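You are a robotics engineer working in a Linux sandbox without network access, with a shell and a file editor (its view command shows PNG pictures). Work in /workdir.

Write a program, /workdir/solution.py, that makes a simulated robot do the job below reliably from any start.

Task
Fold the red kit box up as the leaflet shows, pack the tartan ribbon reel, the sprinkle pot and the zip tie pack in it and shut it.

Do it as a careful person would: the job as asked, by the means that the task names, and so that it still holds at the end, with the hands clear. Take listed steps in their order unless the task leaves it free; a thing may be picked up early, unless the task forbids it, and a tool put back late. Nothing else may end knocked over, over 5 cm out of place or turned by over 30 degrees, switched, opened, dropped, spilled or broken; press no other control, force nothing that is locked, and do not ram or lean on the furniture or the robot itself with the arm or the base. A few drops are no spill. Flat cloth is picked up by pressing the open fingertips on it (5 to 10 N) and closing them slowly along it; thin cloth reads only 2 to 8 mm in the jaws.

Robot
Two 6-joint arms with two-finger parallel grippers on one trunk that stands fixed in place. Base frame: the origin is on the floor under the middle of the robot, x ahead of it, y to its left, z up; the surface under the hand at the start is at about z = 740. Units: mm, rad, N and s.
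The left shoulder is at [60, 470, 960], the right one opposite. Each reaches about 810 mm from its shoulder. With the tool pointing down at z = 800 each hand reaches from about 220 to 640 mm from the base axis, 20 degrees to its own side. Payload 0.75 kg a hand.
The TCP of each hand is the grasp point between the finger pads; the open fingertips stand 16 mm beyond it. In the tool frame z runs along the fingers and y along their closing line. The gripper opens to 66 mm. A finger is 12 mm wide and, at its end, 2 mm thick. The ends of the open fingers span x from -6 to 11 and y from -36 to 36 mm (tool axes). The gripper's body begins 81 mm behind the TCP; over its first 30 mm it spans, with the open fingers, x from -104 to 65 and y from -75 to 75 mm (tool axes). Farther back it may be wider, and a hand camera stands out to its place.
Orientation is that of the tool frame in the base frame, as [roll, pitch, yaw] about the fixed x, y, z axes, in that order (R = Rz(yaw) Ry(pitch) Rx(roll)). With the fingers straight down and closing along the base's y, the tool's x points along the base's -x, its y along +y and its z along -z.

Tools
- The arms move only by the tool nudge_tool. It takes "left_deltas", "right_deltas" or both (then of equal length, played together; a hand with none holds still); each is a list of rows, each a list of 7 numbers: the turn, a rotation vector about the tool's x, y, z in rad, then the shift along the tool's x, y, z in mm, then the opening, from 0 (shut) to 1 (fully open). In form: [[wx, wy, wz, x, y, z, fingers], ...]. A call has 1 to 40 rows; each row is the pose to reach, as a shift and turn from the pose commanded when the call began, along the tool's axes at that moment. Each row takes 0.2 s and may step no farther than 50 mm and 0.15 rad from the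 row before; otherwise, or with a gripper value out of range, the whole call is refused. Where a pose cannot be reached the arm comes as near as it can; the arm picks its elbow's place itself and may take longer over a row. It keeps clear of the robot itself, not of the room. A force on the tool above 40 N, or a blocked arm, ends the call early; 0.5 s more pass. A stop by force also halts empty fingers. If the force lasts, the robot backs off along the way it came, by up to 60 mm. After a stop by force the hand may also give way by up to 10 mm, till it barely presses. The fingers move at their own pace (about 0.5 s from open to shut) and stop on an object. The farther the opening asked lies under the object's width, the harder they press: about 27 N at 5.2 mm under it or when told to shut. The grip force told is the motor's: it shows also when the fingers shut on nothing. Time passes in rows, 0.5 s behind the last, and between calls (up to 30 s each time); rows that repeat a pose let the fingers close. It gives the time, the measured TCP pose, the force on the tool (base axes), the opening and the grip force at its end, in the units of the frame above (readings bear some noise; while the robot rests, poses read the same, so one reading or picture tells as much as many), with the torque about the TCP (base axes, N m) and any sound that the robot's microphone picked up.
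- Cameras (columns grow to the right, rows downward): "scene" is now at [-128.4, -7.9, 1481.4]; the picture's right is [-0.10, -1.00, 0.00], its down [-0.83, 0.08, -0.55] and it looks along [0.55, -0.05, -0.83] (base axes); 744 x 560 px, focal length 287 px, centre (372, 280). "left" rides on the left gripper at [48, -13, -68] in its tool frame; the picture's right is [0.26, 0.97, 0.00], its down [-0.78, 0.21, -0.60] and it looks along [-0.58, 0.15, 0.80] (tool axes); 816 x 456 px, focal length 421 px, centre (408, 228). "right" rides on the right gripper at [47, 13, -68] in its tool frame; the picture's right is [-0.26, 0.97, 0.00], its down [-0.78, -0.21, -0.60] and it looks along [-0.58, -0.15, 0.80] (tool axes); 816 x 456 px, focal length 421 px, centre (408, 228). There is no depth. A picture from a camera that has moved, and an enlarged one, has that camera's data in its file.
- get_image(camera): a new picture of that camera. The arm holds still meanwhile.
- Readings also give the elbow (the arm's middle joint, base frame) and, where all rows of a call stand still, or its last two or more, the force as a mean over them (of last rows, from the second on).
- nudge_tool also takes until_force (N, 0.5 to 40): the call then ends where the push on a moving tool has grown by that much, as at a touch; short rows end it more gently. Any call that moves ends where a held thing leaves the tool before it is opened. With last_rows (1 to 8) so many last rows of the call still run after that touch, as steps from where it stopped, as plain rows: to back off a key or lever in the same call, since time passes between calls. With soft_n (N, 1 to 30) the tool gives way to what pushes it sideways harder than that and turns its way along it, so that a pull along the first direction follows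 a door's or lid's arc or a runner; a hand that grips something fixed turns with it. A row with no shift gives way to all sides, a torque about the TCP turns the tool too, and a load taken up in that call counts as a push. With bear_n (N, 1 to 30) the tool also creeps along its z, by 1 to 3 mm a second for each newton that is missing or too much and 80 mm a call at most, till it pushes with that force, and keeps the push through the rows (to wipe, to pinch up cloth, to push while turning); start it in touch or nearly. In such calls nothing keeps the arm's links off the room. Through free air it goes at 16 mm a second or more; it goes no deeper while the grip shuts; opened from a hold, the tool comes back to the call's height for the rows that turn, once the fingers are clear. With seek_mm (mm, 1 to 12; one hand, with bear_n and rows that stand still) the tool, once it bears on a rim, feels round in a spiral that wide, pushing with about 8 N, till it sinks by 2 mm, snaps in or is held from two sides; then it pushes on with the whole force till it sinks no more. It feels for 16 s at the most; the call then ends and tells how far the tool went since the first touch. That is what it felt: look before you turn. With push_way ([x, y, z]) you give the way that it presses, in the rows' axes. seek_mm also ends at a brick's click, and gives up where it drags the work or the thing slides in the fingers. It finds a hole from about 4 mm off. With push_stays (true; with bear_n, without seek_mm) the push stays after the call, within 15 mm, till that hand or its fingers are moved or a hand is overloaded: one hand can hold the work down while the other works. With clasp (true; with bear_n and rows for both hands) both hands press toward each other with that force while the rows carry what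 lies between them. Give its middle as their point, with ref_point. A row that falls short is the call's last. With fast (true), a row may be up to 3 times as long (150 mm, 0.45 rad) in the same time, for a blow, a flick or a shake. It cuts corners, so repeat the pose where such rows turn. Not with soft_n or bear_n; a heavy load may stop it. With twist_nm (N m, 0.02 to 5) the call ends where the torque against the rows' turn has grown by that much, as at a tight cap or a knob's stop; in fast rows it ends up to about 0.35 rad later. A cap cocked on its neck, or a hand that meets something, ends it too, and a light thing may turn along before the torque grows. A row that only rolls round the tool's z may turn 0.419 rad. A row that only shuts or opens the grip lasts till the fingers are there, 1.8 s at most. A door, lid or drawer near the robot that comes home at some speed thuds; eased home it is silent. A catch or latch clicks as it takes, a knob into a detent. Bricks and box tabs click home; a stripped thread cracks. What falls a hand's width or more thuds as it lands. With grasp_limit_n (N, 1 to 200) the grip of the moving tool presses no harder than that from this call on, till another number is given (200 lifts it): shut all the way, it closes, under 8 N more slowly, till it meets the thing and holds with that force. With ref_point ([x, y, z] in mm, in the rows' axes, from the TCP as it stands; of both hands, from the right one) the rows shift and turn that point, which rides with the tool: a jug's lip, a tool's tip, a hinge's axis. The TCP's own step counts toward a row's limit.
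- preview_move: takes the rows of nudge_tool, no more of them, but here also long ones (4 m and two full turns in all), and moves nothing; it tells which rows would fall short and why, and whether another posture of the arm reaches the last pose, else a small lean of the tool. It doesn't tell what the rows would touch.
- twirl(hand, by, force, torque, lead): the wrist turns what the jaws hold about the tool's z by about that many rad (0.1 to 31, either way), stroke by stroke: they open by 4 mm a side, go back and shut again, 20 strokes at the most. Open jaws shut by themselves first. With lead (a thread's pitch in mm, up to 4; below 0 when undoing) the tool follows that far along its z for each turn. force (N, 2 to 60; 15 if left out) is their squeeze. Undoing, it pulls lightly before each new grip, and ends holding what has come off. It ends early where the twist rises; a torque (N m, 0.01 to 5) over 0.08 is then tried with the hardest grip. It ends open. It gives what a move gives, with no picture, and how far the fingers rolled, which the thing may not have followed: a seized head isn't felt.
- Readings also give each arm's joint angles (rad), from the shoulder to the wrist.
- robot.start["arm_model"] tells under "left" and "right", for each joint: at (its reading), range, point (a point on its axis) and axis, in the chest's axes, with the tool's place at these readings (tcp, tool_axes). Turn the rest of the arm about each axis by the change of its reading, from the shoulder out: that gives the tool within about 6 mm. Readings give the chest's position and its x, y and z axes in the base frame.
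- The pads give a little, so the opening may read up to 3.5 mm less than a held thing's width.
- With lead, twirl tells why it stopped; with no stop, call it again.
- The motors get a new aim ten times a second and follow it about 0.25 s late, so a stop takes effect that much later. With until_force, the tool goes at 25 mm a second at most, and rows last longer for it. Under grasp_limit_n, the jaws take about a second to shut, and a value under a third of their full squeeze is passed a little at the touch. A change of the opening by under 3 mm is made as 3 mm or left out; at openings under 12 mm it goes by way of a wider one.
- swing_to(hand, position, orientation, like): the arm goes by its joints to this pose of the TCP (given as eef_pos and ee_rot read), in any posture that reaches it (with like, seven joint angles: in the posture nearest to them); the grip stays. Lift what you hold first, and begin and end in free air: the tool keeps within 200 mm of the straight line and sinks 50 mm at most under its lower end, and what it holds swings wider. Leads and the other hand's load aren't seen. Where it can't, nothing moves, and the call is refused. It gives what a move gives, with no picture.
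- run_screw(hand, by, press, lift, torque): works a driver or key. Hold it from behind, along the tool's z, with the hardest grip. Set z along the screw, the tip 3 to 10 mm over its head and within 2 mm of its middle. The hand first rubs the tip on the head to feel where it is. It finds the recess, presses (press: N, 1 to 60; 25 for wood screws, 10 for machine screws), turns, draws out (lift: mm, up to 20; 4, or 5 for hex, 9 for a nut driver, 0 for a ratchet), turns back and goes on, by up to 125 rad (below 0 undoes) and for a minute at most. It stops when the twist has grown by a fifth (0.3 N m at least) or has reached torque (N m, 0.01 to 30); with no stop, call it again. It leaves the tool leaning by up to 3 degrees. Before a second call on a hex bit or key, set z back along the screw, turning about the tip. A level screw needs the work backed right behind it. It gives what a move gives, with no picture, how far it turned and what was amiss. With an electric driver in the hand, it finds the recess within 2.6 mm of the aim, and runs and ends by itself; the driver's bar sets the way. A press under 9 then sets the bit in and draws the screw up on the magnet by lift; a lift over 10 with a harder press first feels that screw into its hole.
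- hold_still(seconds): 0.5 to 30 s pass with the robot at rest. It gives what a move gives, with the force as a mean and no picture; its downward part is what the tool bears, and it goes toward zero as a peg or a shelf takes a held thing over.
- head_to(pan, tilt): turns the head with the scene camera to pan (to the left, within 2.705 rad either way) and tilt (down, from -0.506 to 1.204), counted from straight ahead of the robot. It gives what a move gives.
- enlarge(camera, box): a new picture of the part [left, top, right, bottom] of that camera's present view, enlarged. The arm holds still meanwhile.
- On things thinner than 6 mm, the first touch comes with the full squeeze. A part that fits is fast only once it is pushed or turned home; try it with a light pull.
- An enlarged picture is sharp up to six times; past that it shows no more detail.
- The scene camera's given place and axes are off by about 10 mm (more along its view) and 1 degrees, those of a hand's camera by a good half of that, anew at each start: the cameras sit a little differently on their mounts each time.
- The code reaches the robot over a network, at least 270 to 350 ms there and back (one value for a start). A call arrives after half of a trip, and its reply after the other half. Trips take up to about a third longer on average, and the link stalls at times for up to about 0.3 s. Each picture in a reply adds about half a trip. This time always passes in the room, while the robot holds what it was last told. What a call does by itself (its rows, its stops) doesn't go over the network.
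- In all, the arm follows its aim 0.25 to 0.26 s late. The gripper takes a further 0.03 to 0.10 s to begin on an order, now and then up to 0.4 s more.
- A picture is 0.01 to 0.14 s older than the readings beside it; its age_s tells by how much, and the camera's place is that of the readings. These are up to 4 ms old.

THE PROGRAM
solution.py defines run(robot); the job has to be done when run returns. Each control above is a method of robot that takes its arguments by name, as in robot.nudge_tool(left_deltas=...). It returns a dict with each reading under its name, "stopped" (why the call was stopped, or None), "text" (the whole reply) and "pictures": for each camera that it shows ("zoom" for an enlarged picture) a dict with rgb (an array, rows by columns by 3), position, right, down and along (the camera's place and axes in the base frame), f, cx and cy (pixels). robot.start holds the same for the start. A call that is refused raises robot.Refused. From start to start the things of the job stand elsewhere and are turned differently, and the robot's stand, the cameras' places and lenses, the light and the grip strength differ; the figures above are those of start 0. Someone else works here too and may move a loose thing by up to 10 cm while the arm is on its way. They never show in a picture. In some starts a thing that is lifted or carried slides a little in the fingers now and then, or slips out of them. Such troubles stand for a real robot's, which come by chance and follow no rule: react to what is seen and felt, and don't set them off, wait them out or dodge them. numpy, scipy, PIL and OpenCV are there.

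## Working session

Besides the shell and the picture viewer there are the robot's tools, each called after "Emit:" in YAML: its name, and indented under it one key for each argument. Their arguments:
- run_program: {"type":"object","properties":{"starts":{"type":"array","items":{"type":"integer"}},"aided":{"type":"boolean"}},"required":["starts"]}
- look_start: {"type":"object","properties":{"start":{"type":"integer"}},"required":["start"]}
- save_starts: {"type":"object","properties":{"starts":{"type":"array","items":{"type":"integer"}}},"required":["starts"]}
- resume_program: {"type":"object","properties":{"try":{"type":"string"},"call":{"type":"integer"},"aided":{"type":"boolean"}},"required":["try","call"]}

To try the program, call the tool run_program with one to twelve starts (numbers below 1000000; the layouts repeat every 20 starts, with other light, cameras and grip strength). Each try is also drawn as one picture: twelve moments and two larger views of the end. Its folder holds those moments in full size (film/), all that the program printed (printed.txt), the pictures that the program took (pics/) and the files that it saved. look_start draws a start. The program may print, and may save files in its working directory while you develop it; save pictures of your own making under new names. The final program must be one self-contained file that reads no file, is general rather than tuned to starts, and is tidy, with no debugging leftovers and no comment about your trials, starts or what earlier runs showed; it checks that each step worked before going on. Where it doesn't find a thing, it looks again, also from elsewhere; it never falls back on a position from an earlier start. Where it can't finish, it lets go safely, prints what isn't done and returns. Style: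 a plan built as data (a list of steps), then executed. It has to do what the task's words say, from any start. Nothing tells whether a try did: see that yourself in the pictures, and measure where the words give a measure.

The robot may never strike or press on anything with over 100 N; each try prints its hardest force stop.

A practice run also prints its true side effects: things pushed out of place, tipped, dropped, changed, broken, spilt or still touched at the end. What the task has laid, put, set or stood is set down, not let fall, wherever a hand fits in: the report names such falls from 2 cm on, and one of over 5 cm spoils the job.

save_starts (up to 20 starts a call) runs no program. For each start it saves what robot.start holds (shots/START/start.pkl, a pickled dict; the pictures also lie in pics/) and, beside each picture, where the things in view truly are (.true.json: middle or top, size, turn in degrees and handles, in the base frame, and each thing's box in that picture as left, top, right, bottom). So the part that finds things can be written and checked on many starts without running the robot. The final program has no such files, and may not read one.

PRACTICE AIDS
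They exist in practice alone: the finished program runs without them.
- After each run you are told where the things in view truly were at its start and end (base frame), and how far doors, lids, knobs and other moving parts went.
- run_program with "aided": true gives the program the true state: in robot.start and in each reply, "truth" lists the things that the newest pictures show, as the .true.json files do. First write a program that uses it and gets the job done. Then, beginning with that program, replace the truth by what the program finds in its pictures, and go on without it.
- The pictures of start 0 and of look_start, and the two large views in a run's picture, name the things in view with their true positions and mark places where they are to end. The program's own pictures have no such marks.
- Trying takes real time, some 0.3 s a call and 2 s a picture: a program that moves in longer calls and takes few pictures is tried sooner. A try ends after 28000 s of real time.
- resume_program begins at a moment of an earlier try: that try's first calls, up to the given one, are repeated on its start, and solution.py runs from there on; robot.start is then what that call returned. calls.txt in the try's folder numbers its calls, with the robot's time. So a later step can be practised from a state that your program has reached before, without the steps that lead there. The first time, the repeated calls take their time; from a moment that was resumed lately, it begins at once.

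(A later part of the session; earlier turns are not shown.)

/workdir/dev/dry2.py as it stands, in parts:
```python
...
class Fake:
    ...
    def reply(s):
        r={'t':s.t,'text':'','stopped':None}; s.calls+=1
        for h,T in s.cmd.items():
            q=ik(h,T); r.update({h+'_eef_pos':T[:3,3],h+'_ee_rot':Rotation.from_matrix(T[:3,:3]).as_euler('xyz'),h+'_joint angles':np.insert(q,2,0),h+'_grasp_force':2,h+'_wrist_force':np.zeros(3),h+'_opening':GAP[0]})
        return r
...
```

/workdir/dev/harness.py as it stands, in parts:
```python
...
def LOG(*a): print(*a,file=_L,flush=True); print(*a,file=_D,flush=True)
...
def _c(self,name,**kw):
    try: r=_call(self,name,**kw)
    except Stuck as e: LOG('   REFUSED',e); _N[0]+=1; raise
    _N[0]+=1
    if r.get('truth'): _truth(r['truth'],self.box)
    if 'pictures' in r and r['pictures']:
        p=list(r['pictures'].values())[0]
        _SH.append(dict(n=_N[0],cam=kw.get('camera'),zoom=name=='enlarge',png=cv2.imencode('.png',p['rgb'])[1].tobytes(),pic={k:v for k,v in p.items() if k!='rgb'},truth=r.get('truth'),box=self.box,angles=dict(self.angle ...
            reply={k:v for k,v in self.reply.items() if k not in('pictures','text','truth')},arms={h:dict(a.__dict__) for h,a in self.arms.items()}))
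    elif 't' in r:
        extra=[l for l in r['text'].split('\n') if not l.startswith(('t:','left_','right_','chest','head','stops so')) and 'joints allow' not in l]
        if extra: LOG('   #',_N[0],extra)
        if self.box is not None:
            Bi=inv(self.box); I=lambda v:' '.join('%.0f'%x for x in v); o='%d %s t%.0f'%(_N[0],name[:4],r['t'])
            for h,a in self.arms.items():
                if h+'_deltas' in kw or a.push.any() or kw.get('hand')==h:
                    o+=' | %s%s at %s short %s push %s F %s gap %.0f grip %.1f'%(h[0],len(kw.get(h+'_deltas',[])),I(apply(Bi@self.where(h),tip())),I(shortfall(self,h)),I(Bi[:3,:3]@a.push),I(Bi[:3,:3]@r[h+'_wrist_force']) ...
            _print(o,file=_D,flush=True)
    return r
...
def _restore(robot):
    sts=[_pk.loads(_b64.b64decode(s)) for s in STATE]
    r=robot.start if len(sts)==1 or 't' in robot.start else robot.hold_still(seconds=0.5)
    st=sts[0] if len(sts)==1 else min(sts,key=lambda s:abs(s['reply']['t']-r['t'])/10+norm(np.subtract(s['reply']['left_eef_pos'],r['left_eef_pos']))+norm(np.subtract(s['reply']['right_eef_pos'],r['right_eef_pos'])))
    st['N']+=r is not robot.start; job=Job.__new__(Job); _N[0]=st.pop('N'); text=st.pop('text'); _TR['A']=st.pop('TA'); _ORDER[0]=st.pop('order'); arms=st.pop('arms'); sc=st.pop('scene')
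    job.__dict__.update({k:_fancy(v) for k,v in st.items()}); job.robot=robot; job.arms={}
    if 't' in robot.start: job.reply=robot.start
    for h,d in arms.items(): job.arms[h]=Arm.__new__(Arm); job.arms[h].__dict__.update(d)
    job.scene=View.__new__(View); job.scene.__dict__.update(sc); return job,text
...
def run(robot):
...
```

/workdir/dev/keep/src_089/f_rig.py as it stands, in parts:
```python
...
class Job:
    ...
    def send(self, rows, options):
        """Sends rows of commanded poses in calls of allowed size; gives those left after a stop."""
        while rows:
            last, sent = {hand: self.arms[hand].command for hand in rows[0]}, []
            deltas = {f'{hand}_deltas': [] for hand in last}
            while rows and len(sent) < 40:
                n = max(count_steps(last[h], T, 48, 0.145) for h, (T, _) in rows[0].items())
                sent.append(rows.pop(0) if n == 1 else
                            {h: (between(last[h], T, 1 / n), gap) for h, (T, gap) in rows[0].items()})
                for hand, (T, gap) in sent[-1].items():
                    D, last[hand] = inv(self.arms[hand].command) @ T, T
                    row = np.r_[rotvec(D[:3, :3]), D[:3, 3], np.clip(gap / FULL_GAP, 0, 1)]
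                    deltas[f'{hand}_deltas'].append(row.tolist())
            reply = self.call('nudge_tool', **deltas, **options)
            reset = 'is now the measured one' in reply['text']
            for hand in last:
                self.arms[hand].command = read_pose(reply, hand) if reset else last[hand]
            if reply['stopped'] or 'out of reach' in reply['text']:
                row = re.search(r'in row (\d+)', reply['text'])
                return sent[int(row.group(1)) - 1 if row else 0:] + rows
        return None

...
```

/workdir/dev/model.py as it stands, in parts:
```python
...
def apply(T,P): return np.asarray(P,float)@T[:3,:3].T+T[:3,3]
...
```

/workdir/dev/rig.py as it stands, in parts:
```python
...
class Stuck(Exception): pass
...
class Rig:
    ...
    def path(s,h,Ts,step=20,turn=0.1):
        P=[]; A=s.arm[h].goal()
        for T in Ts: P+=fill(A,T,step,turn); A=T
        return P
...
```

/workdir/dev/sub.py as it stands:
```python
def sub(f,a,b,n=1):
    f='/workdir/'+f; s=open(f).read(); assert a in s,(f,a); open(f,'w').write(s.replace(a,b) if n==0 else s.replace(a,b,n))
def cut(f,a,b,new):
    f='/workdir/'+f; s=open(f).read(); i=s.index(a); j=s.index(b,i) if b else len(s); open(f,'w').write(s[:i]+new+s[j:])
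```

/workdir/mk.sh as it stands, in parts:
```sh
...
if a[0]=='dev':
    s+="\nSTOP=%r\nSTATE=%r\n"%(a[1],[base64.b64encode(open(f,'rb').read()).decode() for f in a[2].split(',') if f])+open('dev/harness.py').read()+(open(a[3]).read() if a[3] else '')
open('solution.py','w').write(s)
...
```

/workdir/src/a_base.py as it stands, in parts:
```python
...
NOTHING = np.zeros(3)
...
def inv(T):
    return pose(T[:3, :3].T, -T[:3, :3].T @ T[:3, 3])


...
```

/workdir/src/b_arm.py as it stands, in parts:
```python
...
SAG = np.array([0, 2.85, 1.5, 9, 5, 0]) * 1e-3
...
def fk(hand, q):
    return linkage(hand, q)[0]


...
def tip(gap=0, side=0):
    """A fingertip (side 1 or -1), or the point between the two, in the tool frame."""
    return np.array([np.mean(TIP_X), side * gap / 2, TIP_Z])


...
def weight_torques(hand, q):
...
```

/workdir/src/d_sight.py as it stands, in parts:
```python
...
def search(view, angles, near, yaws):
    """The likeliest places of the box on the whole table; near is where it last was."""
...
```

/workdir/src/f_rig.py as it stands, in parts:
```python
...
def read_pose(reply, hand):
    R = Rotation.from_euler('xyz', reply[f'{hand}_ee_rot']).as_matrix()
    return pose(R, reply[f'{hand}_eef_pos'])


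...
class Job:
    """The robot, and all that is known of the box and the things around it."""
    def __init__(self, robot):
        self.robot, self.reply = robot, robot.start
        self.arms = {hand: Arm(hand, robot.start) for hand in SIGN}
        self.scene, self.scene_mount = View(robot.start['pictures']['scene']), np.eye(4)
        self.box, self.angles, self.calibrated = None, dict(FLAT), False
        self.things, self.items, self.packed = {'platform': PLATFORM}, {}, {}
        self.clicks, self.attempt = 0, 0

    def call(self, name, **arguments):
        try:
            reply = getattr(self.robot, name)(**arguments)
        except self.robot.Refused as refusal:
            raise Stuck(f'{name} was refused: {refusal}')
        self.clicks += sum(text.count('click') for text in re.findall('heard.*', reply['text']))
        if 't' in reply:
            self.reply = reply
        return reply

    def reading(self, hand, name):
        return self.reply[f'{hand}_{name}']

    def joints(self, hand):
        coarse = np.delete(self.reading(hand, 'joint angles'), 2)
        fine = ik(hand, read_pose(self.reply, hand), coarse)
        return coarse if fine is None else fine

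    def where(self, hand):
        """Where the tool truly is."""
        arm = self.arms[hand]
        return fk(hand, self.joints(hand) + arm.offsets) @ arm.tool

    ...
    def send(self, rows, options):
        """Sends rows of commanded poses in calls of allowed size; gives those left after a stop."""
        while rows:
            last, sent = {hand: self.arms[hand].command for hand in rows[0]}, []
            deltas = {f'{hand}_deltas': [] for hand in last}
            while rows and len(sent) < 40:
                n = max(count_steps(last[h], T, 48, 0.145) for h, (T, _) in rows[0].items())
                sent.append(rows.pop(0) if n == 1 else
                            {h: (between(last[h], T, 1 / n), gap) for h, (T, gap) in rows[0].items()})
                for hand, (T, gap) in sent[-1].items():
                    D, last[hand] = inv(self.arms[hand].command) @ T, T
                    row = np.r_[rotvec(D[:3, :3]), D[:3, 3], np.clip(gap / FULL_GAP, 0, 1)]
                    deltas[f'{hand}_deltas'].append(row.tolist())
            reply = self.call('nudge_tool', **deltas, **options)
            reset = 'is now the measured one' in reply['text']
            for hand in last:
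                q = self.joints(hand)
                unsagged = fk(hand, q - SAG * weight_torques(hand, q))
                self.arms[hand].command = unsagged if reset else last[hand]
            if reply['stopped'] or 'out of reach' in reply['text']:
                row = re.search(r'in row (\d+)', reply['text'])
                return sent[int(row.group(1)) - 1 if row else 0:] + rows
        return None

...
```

```bash
cd /workdir && python3 - <<'E'
import sys; sys.path.insert(0,'dev')
from sub import sub
sub('src/f_rig.py',"""                q = self.joints(hand)
                unsagged = fk(hand, q - SAG * weight_torques(hand, q))
                self.arms[hand].command = unsagged if reset else last[hand]
""","""                self.arms[hand].command = read_pose(reply, hand) if reset else last[hand]
""")
sub('src/f_rig.py',"""            self.reply = reply
        return reply
""","""            self.reply = reply
        stops = re.search(r'stops so far: (\\d+)', reply['text'])
        if stops and int(stops.group(1)) > self.stops:
            self.stops = int(stops.group(1))
            for hand, arm in self.arms.items():
                arm.command, arm.q = read_pose(self.reply, hand), self.joints(hand)
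                arm.push = NOTHING
            raise Stuck('a hand met too much force')
        return reply
""")
sub('src/f_rig.py',"self.clicks, self.attempt = 0, 0","self.clicks = self.stops = self.attempt = 0")
h=open('dev/harness.py').read()
h=h.replace("job.robot=robot; job.arms={}","job.robot=robot; job.arms={}; m=re.search(r'stops so far: (\\d+)',job.reply['text']+r['text']); job.stops=int(m[1]) if m else 0")
h=h.replace("""except Stuck as e: LOG('   REFUSED',e); _N[0]+=1; raise""","""except Stuck as e: _N[0]+=1; LOG('   #',_N[0],e,self.reply.get('stopped') or '',[(h[0],apply(inv(self.box)@self.where(h),tip()).round().tolist()) for h in self.arms if self.box is not None]); raise""")
open('dev/harness.py','w').write(h)
E
sed -n '60,240p' src/d_sight.py
```

```text
        d = (np.asarray(pixels, float) - self.centre) / self.f @ camera[:3, :2].T + camera[:3, 2]
        return camera[:3, 3] + d * (z - camera[2, 3]) / d[..., 2:]

    def near_platform(self):
        """Which pixels may show the robot's own platform."""
        pixels, eye = np.indices(self.size).T, self.camera[:3, 3]
        hits = np.array([self.cast(self.camera, pixels, z[2]) for z in PLATFORM[1:]])
        ahead = (hits - eye) @ self.camera[:3, 2] > 0
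        return (ahead & (hits[..., 0] < PLATFORM.high[0] + 20)).any(0)

    def inside(self, pixels, border=3):
        return ((pixels > border) & (pixels < self.size - border)).all(-1)

    def edges(self, camera, angles):
        """Where the box, seen from this pose in its frame, shows red against something else."""
        F, eye = places(angles), camera[:3, 3]
        eyes = np.einsum('kji,kj->ki', F[:, :3, :3], eye - F[:, :3, 3])
        face = np.where(eyes[:, 2] > CARD / 2, CARD, 0)
        mask = np.zeros(self.size[::-1], np.uint8)
        for name, T, z in zip(NAMES, F, face):
            border = apply(T, BORDERS[name] + z * UP)
            border = border[(border - eye) @ camera[:3, 2] > 10]
            if len(border):
                cv2.fillPoly(mask, [np.int32((self.project(camera, border) - 0.5) * 8)], 1, shift=3)

        k, point, way, cut = RIMS
        out = np.cross(way, UP)
        near, far = point + face[k, None] * UP, point + (CARD - face[k, None]) * UP
        local = np.array([near, far, near + way, near + out])
        world = np.einsum('nij,mnj->mni', F[k, :3, :3], local) + F[k, :3, 3]
        at, behind, ahead, beside = self.project(camera, world)
        rays = (world[0] - eye) @ F[:, :3, :3]
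        hit = (CARD / 2 - eyes[:, 2:]) / (rays[..., 2] + 1e-9)
        spots = eyes[:, None, :2] + hit[..., None] * rays[..., :2]
        within = (spots @ HULLS[:, :, :2].transpose(0, 2, 1) + HULLS[:, None, :, 2] < 1).all(2)
        within &= (hit > 0) & (hit < 1 - 2 / norm(world[0] - eye))
        within[k, np.arange(len(k))] = False
        seen = ~within.any(0) & self.inside(at) & ((world[0] - eye) @ camera[:3, 2] > 30)

        normal = unit((ahead - at)[:, ::-1] * (1, -1))
        band = cut & (((eyes[k] - near) * out).sum(1) > 0)
        normal *= np.sign(((beside - at + band[:, None] * (behind - at)) * normal).sum(1))[:, None]
        width = band * ((behind - at) * normal).sum(1)
        band &= (width > 1.2) & ((world[3] - world[0])[:, 2] > 0.45)
        blurred = np.where(band | (width <= 0), 0, 1.5 / np.maximum(width, 2.5))[:, None]
        near, at = near + blurred * (far - near), at + blurred * (behind - at)

        def covered(pixels):
            column, row = np.clip(pixels, 0, self.size - 1).astype(int).T
            return mask[row, column] > 0

        first = seen & covered(at - 2.5 * normal) & (band | ~covered(at + 2.5 * normal))
        second = seen & band & covered(behind + 2.5 * normal)
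        return Edges(np.r_[k[first], k[second]], np.r_[near[first], far[second]],
                     np.r_[at[first], behind[second]], np.r_[normal[first], -normal[second]],
                     np.r_[band[first], band[second]], mask)

    def profiles(self, edges, reach):
        """Across each edge: how sharply red falls off, where that can be card, and if in sight."""
        offsets = np.arange(-reach - 3, reach + 3.5)
        pixels = edges.pixel[:, None] + offsets[:, None] * edges.normal[:, None]
        red, hidden = sample(self.red, pixels), sample(self.hidden, pixels)[:, 2:-2] > 0.5
        hidden |= ~self.inside(pixels[:, 2:-2])
        level = np.where(edges.tan[:, None], red, sample(self.chroma, pixels))
        fall, inner = level[:, 1:-3] - level[:, 3:-1], level[:, :-4]
        outer = np.minimum(level[:, 3:-1], level[:, 4:]) / np.where(edges.tan, .72, .55)[:, None]
        good = (red[:, :-4] > 0.28) & (fall > inner / 8) & (outer < inner) & ~hidden
        return fall, good, ~hidden[:, reach + 1]

    def match(self, edges, reach):
        """The edges that have a partner in the picture, moved to the partner's pixel."""
        if not len(edges.panel):
            return edges
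        offset, found = peaks(*self.profiles(edges, reach)[:2], reach)
        edges = edges._replace(pixel=edges.pixel + offset[:, None] * edges.normal)
        return Edges(*(column[found] for column in edges[:-1]), edges.mask)

    def judge(self, camera, angles, reach=2):
        """How well a guess explains the picture, and the share of its edges that are there."""
        edges = self.edges(camera, angles)
        if not len(edges.panel):
            return -np.inf, 0
        _, good, shown = self.profiles(edges, reach)
        found = (good[:, 1:-1].any(1) & shown).sum()
        area = cv2.mean(self.card, edges.mask)[0] * cv2.countNonZero(edges.mask)
        scale = self.f / norm(camera[:3, 3])
        return found - 0.45 * shown.sum() + area / (60 * scale ** 2), found / max(shown.sum(), 40)

    def refine(self, camera, angles, slack, hinge_slack, reaches):
        """Fits the camera's pose in the box frame and the creases to the picture's edges.

        slack says how far the box may turn (rad) and shift, hinge_slack how far a crease may.
        """
        prior = np.r_[slack, np.radians(np.ones(len(HINGES)) * hinge_slack) + 1e-6]
        total, doubt, angles = np.zeros(len(prior)), prior, dict(angles)
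        for reach in reaches:
            found = self.match(self.edges(camera, angles), reach)
            if len(found.panel) < 12:
                break
            F = places(angles)
            P = np.einsum('nij,nj->ni', F[found.panel, :3, :3], found.point) + F[found.panel, :3, 3]
            d = (P - camera[:3, 3]) @ camera[:3, :3]
            slope = np.c_[found.normal, -(found.normal * d[:, :2]).sum(1) / d[:, 2]]
            slope = self.f * slope / d[:, 2:] @ camera[:3, :3].T
            J = [np.cross(P, slope), slope]
            for j, name in enumerate(HINGES):
                lever = P - apply(F[j + 1], PANELS[name].hinge)
                axis = F[j + 1, :3, :3] @ cross(PANELS[name].way, UP)
                J.append((np.cross(lever, slope) @ axis * CARRIED[found.panel, j])[:, None])
            J = np.hstack(J) * prior
            error = ((found.pixel - self.project(camera, P)) * found.normal).sum(1)
            step = np.zeros(len(prior))
            for width in np.geomspace(reach, max(reach / 5, 0.7), 6):
                weighted = J.T / (1 + ((error - J @ step) / width) ** 2) ** 2 / (2 * width) ** 2
                covariance = np.linalg.inv(weighted @ J + np.eye(len(prior)))
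                step = covariance @ (weighted @ error - total)
            total, doubt = total + step, np.sqrt(np.diag(covariance)) * prior
            camera = inv(twist(step[:6] * prior[:6])) @ camera
            for name, change in zip(HINGES, np.degrees(step[6:] * prior[6:])):
                angles[name] += change
        score, share = self.judge(camera, angles)
        edges = self.edges(camera, angles)
        support = CARRIED[self.match(edges, 2).panel].sum(0) / (CARRIED[edges.panel].sum(0) + 4)
        seen = {name for name, d, s in zip(HINGES, np.degrees(doubt[6:]), support)
                if d < 3 and s > 0.35}
        return Fit(camera, angles, seen, share, score)


SLIDING = np.array([.001, .001, .05, 12, 12, .3])
PLAN_X, PLAN_Y = np.mgrid[40:860:5.0, -880:640:5.0]


def plan_view(view, image):
    """An image laid out on the table's plane, on the grid PLAN_X, PLAN_Y."""
    pixels = view.project(view.camera, np.dstack([PLAN_X, PLAN_Y, np.full_like(PLAN_X, TABLE)]))
    return sample(image, pixels) * view.inside(pixels)


def follow(view, camera, angles, guesses):
    """Fits the box to a view; guesses gives the range in which to look for some creases.

    If the first of these isn't found, they are gone through again, and then from their lowest.
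    """
    def scan(start):
        fit = view.refine(camera, start, SLIDING, 0.7, (24, 12, 6, 3))
        for name, (low, high) in guesses.items():
            step = 1.2 if name in BACK[:2] else 3
            tries = [{**fit.angles, name: a} for a in np.arange(low, high + step, step)]
            best = max(tries, key=lambda guess: view.judge(fit.camera, guess, 3)[0])
            fit = view.refine(fit.camera, best, SLIDING, slack, (8, 4))
        return view.refine(fit.camera, fit.angles, SLIDING, slack, (6, 3, 3))

    slack = np.array([15 if name in guesses else 0.7 for name in HINGES])
    found = scan(angles)
    for start in (found.angles, {name: span[0] for name, span in guesses.items()}):
        if not shows(found.seen, guesses):
            found = max(found, scan({**angles, **start}), key=lambda fit: fit.score)
    return found


def shows(seen, guesses):
    """Whether the crease that matters, the first of the guesses, is among those seen."""
    return seen >= set(list(guesses)[:1])


def search(view, angles, near, yaws):
    """The likeliest places of the box on the whole table; near is where it last was."""
    seen, found = np.float32(plan_view(view, view.card)), []
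    for yaw in yaws:
        B, shape = on_table(*near, yaw), np.zeros((181, 181), np.uint8)
        for name, F in zip(NAMES, places(angles)):
            pixels = view.project(view.camera, apply(B @ F, CORNERS[name]))
            cells = (view.cast(view.camera, pixels, TABLE)[:, :2] - near) / 5 + 90
            cv2.fillPoly(shape, [np.int32(cells[:, ::-1] * 8)], 1, shift=3)
        template = np.float32(shape * 2.0 - cv2.dilate(shape, disc(7)))
        scores = cv2.matchTemplate(np.pad(seen, 90), template, cv2.TM_CCORR)
        cell = np.unravel_index(scores.argmax(), scores.shape)
        found.append((scores[cell], PLAN_X[cell], PLAN_Y[cell], yaw))
    return [on_table(*spot[1:]) for spot in sorted(found, reverse=True)[:3]]
```

```bash
cd /workdir && ls src && wc -l src/*.py && cat mk.sh
```

```text
a_base.py
b_arm.py
c_box.py
d_sight.py
e_table.py
f_rig.py
g_plan.py
h_calib.py
i_walls.py
j_lid.py
k_items.py
z_run.py
   132 src/a_base.py
   119 src/b_arm.py
   113 src/c_box.py
   240 src/d_sight.py
    77 src/e_table.py
   190 src/f_rig.py
   397 src/g_plan.py
   197 src/h_calib.py
   326 src/i_walls.py
   191 src/j_lid.py
   177 src/k_items.py
    94 src/z_run.py
  2253 total
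#!/bin/bash
# mk.sh final | mk.sh dev [STOP text] [state.pkl] [extra.py]
cd /workdir
python3 - "$@" <<'PY'
import sys,glob,base64
a=sys.argv[1:]+['']*4
s='\n\n'.join(open(f).read().rstrip('\n')+'\n' for f in sorted(glob.glob('src/[a-z]_*.py')))
if a[0]=='dev':
    s+="\nSTOP=%r\nSTATE=%r\n"%(a[1],[base64.b64encode(open(f,'rb').read()).decode() for f in a[2].split(',') if f])+open('dev/harness.py').read()+(open(a[3]).read() if a[3] else '')
open('solution.py','w').write(s)
PY
python3 -c "import solution" && wc -l solution.py
```

```bash
cd /workdir && cat src/j_lid.py
```

```text
# ---------------------------------------------------------------------------- the lid

LID = BACK + WINGS
FRONT_SPOTS = list(product((0, 30), (-40, -60), [19]))
LID_HOME = (380, -90)


def hinged(name, *angles):
    return place(name, dict(zip(BACK, angles)))


def flap_edge(job, x=0):
    return apply(place('flap', job.angles), (x, 389, 0))


def lift_keys(x, lean, flip):
    """Lifts the flat lid by the flap's edge, so that it stays a little off the table."""
    make, hinge = scooper(Y, lean, flip), np.array([x, 152.7, CARD / 2])
    return crack_keys(make, hinge, Y, 236.3, 12) + [
        make(hinge + 236 * arc(Y, 23), -2 * arc(Y, 30), 9), make(hinge + 260 * arc(Y, 18), step=9)]


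def lift_lid(job):
    work = [Choice((lean / 4) ** 2 + (x / 60) ** 2, 'right', lift_keys(x, lean, flip), x)
            for x, lean, flip in product((0, -30, 30), (0, 4, -4), (1, -1))]
    planner = with_holder(job, work, LID, ['left'], FRONT_SPOTS,
                          lambda x, spot: askew(x - spot[0]))
    work, hold = arrange(job, LID_HOME, planner, ease=0.5)
    hold_down(job, hold)
    reach(job, 'right', work.keys)
    stroke(job, 'right', work.keys[1:], braced=True)


def raise_keys(edge, lean, flip):
    """Gets under the flap's edge and pushes lid and back wall up, and past upright."""
    make = scooper(Y, lean, flip, 35)
    pointing = make(NOTHING).T[:3, 2]

    def at(angle, depth=45, step=11):
        F = hinged('flap', min(angle, 90), max(angle - 90, 0))
        way = pointing if angle < 55 else -F[:3, 1]
        return make(apply(F, (edge[0], 389, 0)) + depth * way, step=step)

    low = np.array([edge[0], edge[1], max(edge[2] - 25, -1)])
    first = np.degrees(np.arcsin(min(1, (edge[2] + 40) / 287)))
    keys = [make(low + (0, 22, 50)), make(low + 22 * Y, -2 * UP, rest=1),
            make(low - 18 * Y, -2 * UP)] + [at(angle) for angle in np.linspace(first, 120, 11)]
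    keys += [keys[-1]._replace(rest=15)] + [at(a, step=16) for a in np.linspace(120, 45, 7)[1:]]
    return keys + [at(45, -25, 16)]


def raise_back(job):
    work = [Choice((lean / 15) ** 2 + (x / 60) ** 2, 'right',
                   raise_keys(flap_edge(job, x), lean, flip), None)
            for x, lean, flip in product((0, -30, 30), (0, 12, -12), (1, -1))]
    work_on_lid(job, work, ease=1.5)


def camera_up(lean, toward):
    R = leaning(lean, toward, 1)
    return R if R[2, 0] > 0 else leaning(lean, toward, -1)


def hold_for_lid(job, work, ease=5):
    """Picks a stroke for the right hand and holds the box down for it with the left.

    An empty box is held on its base, a packed one on the top of its front wall.
    """
    def planner(B):
        helpers = (Room(job, B, FRONT).rank(on_top) if job.packed
                   else holds(job, B, ['left'], FRONT_SPOTS))
        return best_pair(Room(job, B, LID).rank(work), helpers)

    on_top = [Choice(abs(lean - 40) / 10 + abs(toward + 90) / 20, 'left',
                     press_keys(camera_up(lean, toward), (0, -98.5), 40, 15, 54.5), toward)
              for lean, toward in product((32, 40, 48), (-90, -80, -100))]
    best, hold = arrange(job, LID_HOME, planner, ease=ease)
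    hold_down(job, hold)
    reach(job, 'right', best.keys)
    return best, hold


def work_on_lid(job, work, ease=5):
    stroke(job, 'right', hold_for_lid(job, work, ease)[0].keys[1:])


def pinch_keys(at, now, top, dwell):
    """Pinches a panel, bends it to top and lets go where it comes to rest.

    at(angle) gives the tool's pose for each angle of the panel's crease.
    """
    start, end = Key(at(now), 44, step=7), Key(at(0.63 * top - 7), 24, rest=2)
    keys = [drawn_back(start, 50), start, start._replace(gap=0, rest=3)]
    keys += [Key(at(a), 0, step=9) for a in np.linspace(now, top, 11)[1:]]
    keys += [keys[-1]._replace(rest=dwell)]
    keys += [Key(at(a), 0, step=8) for a in np.linspace(top, 0.63 * top - 7, 5)[1:]]
    return keys + [end, drawn_back(end, 50)]


def fold_wing(job, side):
    """Pinches a wing at its end and rolls it in; the gripper pushes the flap back meanwhile."""
    name, s = f'{side} wing', SIGN[side]

    def at(flip, tilt, angle):
        way = (-s * tan(np.interp(angle, (40, 140), (10, tilt))), -1, 0)
        grip = key(frame(way, flip * UP), (s * 125, 310, CARD / 2), tip(), 0)
        return place(name, {**job.angles, name: angle}) @ grip.T

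    work_on_lid(job, [
        Choice((38 - tilt) / 3, 'right',
               pinch_keys(partial(at, flip, tilt), job.angles[name], overbend(job, name), 70), None)
        for flip, tilt in product((1, -1), (38, 32, 26))])
    job.angles['flap'] = -25


def fold_flap(job):
    top = overbend(job, 'flap')

    def at(x, flip, back, angle):
        lid = job.angles['lid'] - np.interp(angle, (20, top), (0, back))
        grip = key(frame(-Y, flip * UP), (x, 366, CARD / 2), tip(), 0)
        return hinged('flap', job.angles['back wall'], lid, angle) @ grip.T

    work_on_lid(job, [
        Choice(back / 15 + abs(x) / 40, 'right',
               pinch_keys(partial(at, x, flip, back), job.angles['flap'], top, 0), None)
        for x, flip, back in product((0, -30, 30), (1, -1), (0, 12, 25, 40, 55))])


def lower_keys(job, R):
    """Pushes the lid from behind until it is ajar, and then down; the last three do that."""
    def at(wall, lid, along, force=0, step=9, off=0):
        F = hinged('lid', wall, lid)
        return key(R, apply(F, (0, 152.7 + along, -3 - off)), tip(), 0, force * F[:3, 2], step)

    now = np.array([job.angles[name] for name in BACK[:2]])
    keys = [at(*now, 172, off=30), at(*now, 172, off=10)]
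    keys += [at(*angles, 172) for angles in np.linspace(now, np.maximum(now, (68, 32)), 5)[1:]]
    keys += [at(76, max(32, now[1]), 120, 1), at(86, max(32, now[1]), 65, 2)]
    keys += [at(90, max(lid, now[1]), 60, 3, step) for lid, step in ((36, 5), (45, 3), (55, 3),
                                                                     (63, 3), (72, 3))]
    return keys + [at(90, lid, 60, force, 2) for lid, force in ((72, 8), (78, 9), (86, 12))]


def flap_keys(job, R):
    """Comes down in front of the flap, pushes it in over the inner wall and comes off it."""
    def at(angle, offset, push=NOTHING, step=9):
        return key(R, apply(hinged('flap', 90, 72, angle), (0, 389, 0)) + offset, tip(), 40, push, step)

    now = job.angles['flap']
    before = [at(now, (0, -22, -8)), at(now, (0, -6, -10))]
    before.insert(0, lifted(before[0], 78 - before[0].T[2, 3], 9))
    push = [at(angle, -8 * UP, 7 * Y, 4) for angle in np.linspace(now + 5, 85, 3)]
    push.append(key(R, (0, -87, 63), tip(), 40, 6 * Y, 4))
    return before, push, [key(R, (0, *point), tip(), 40) for point in ((-104, 66), (-110, 85))]


def shut_lid(job):
    """The right hand brings the lid down while the left guides the flap in behind the front."""
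    pusher, guide = hold_for_lid(job, [
        Choice(abs(lean - 48) / 10 + abs(toward - 90) / 30, 'right',
               lower_keys(job, camera_up(lean, toward)), None)
        for lean, toward in product((40, 48, 55), (90, 70, 50))])
    stroke(job, 'right', pusher.keys[1:-3])
    unheld, job.angles = job.angles, {**job.angles, 'back wall': 90, 'lid': 72}
    job.look({'lid': (45, 84)})
    ajar, job.angles = job.angles['lid'] > 57, unheld
    if not ajar:
        raise Stuck('the lid catches on something')
    R = camera_up(30, guide.tag)
    before, push, out = flap_keys(job, R)
    k = present(job, 'left')
    stroke(job, 'left', [lifted(k, 0), lifted(k, 6), *before])
    strokes(job, {'left': push, 'right': pusher.keys[-3:-2]})
    stroke(job, 'right', pusher.keys[-2:])
    press = press_keys(R, (0, -78), 40, 20, 54.5)
    stroke(job, 'left', [*out, lifted(press[0], 10), *press[1:]])
    job.angles.update(zip(BACK, (90, 92, 86)))
    let_go(job, 'right', 'left')
    park(job, *SIGN)
    job.wait(3)


def look_at_lid(job):
    measure(job, {'lid': (0, 98), 'back wall': (25, 95), 'flap': (0, 95)})
    if job.angles['lid'] < 45:
        job.look(dict.fromkeys(WINGS, (50, 110)))


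def lid_is_shut(job):
    return job.angles['lid'] > 85 and job.angles['back wall'] > 84 and job.angles['flap'] > 45
```

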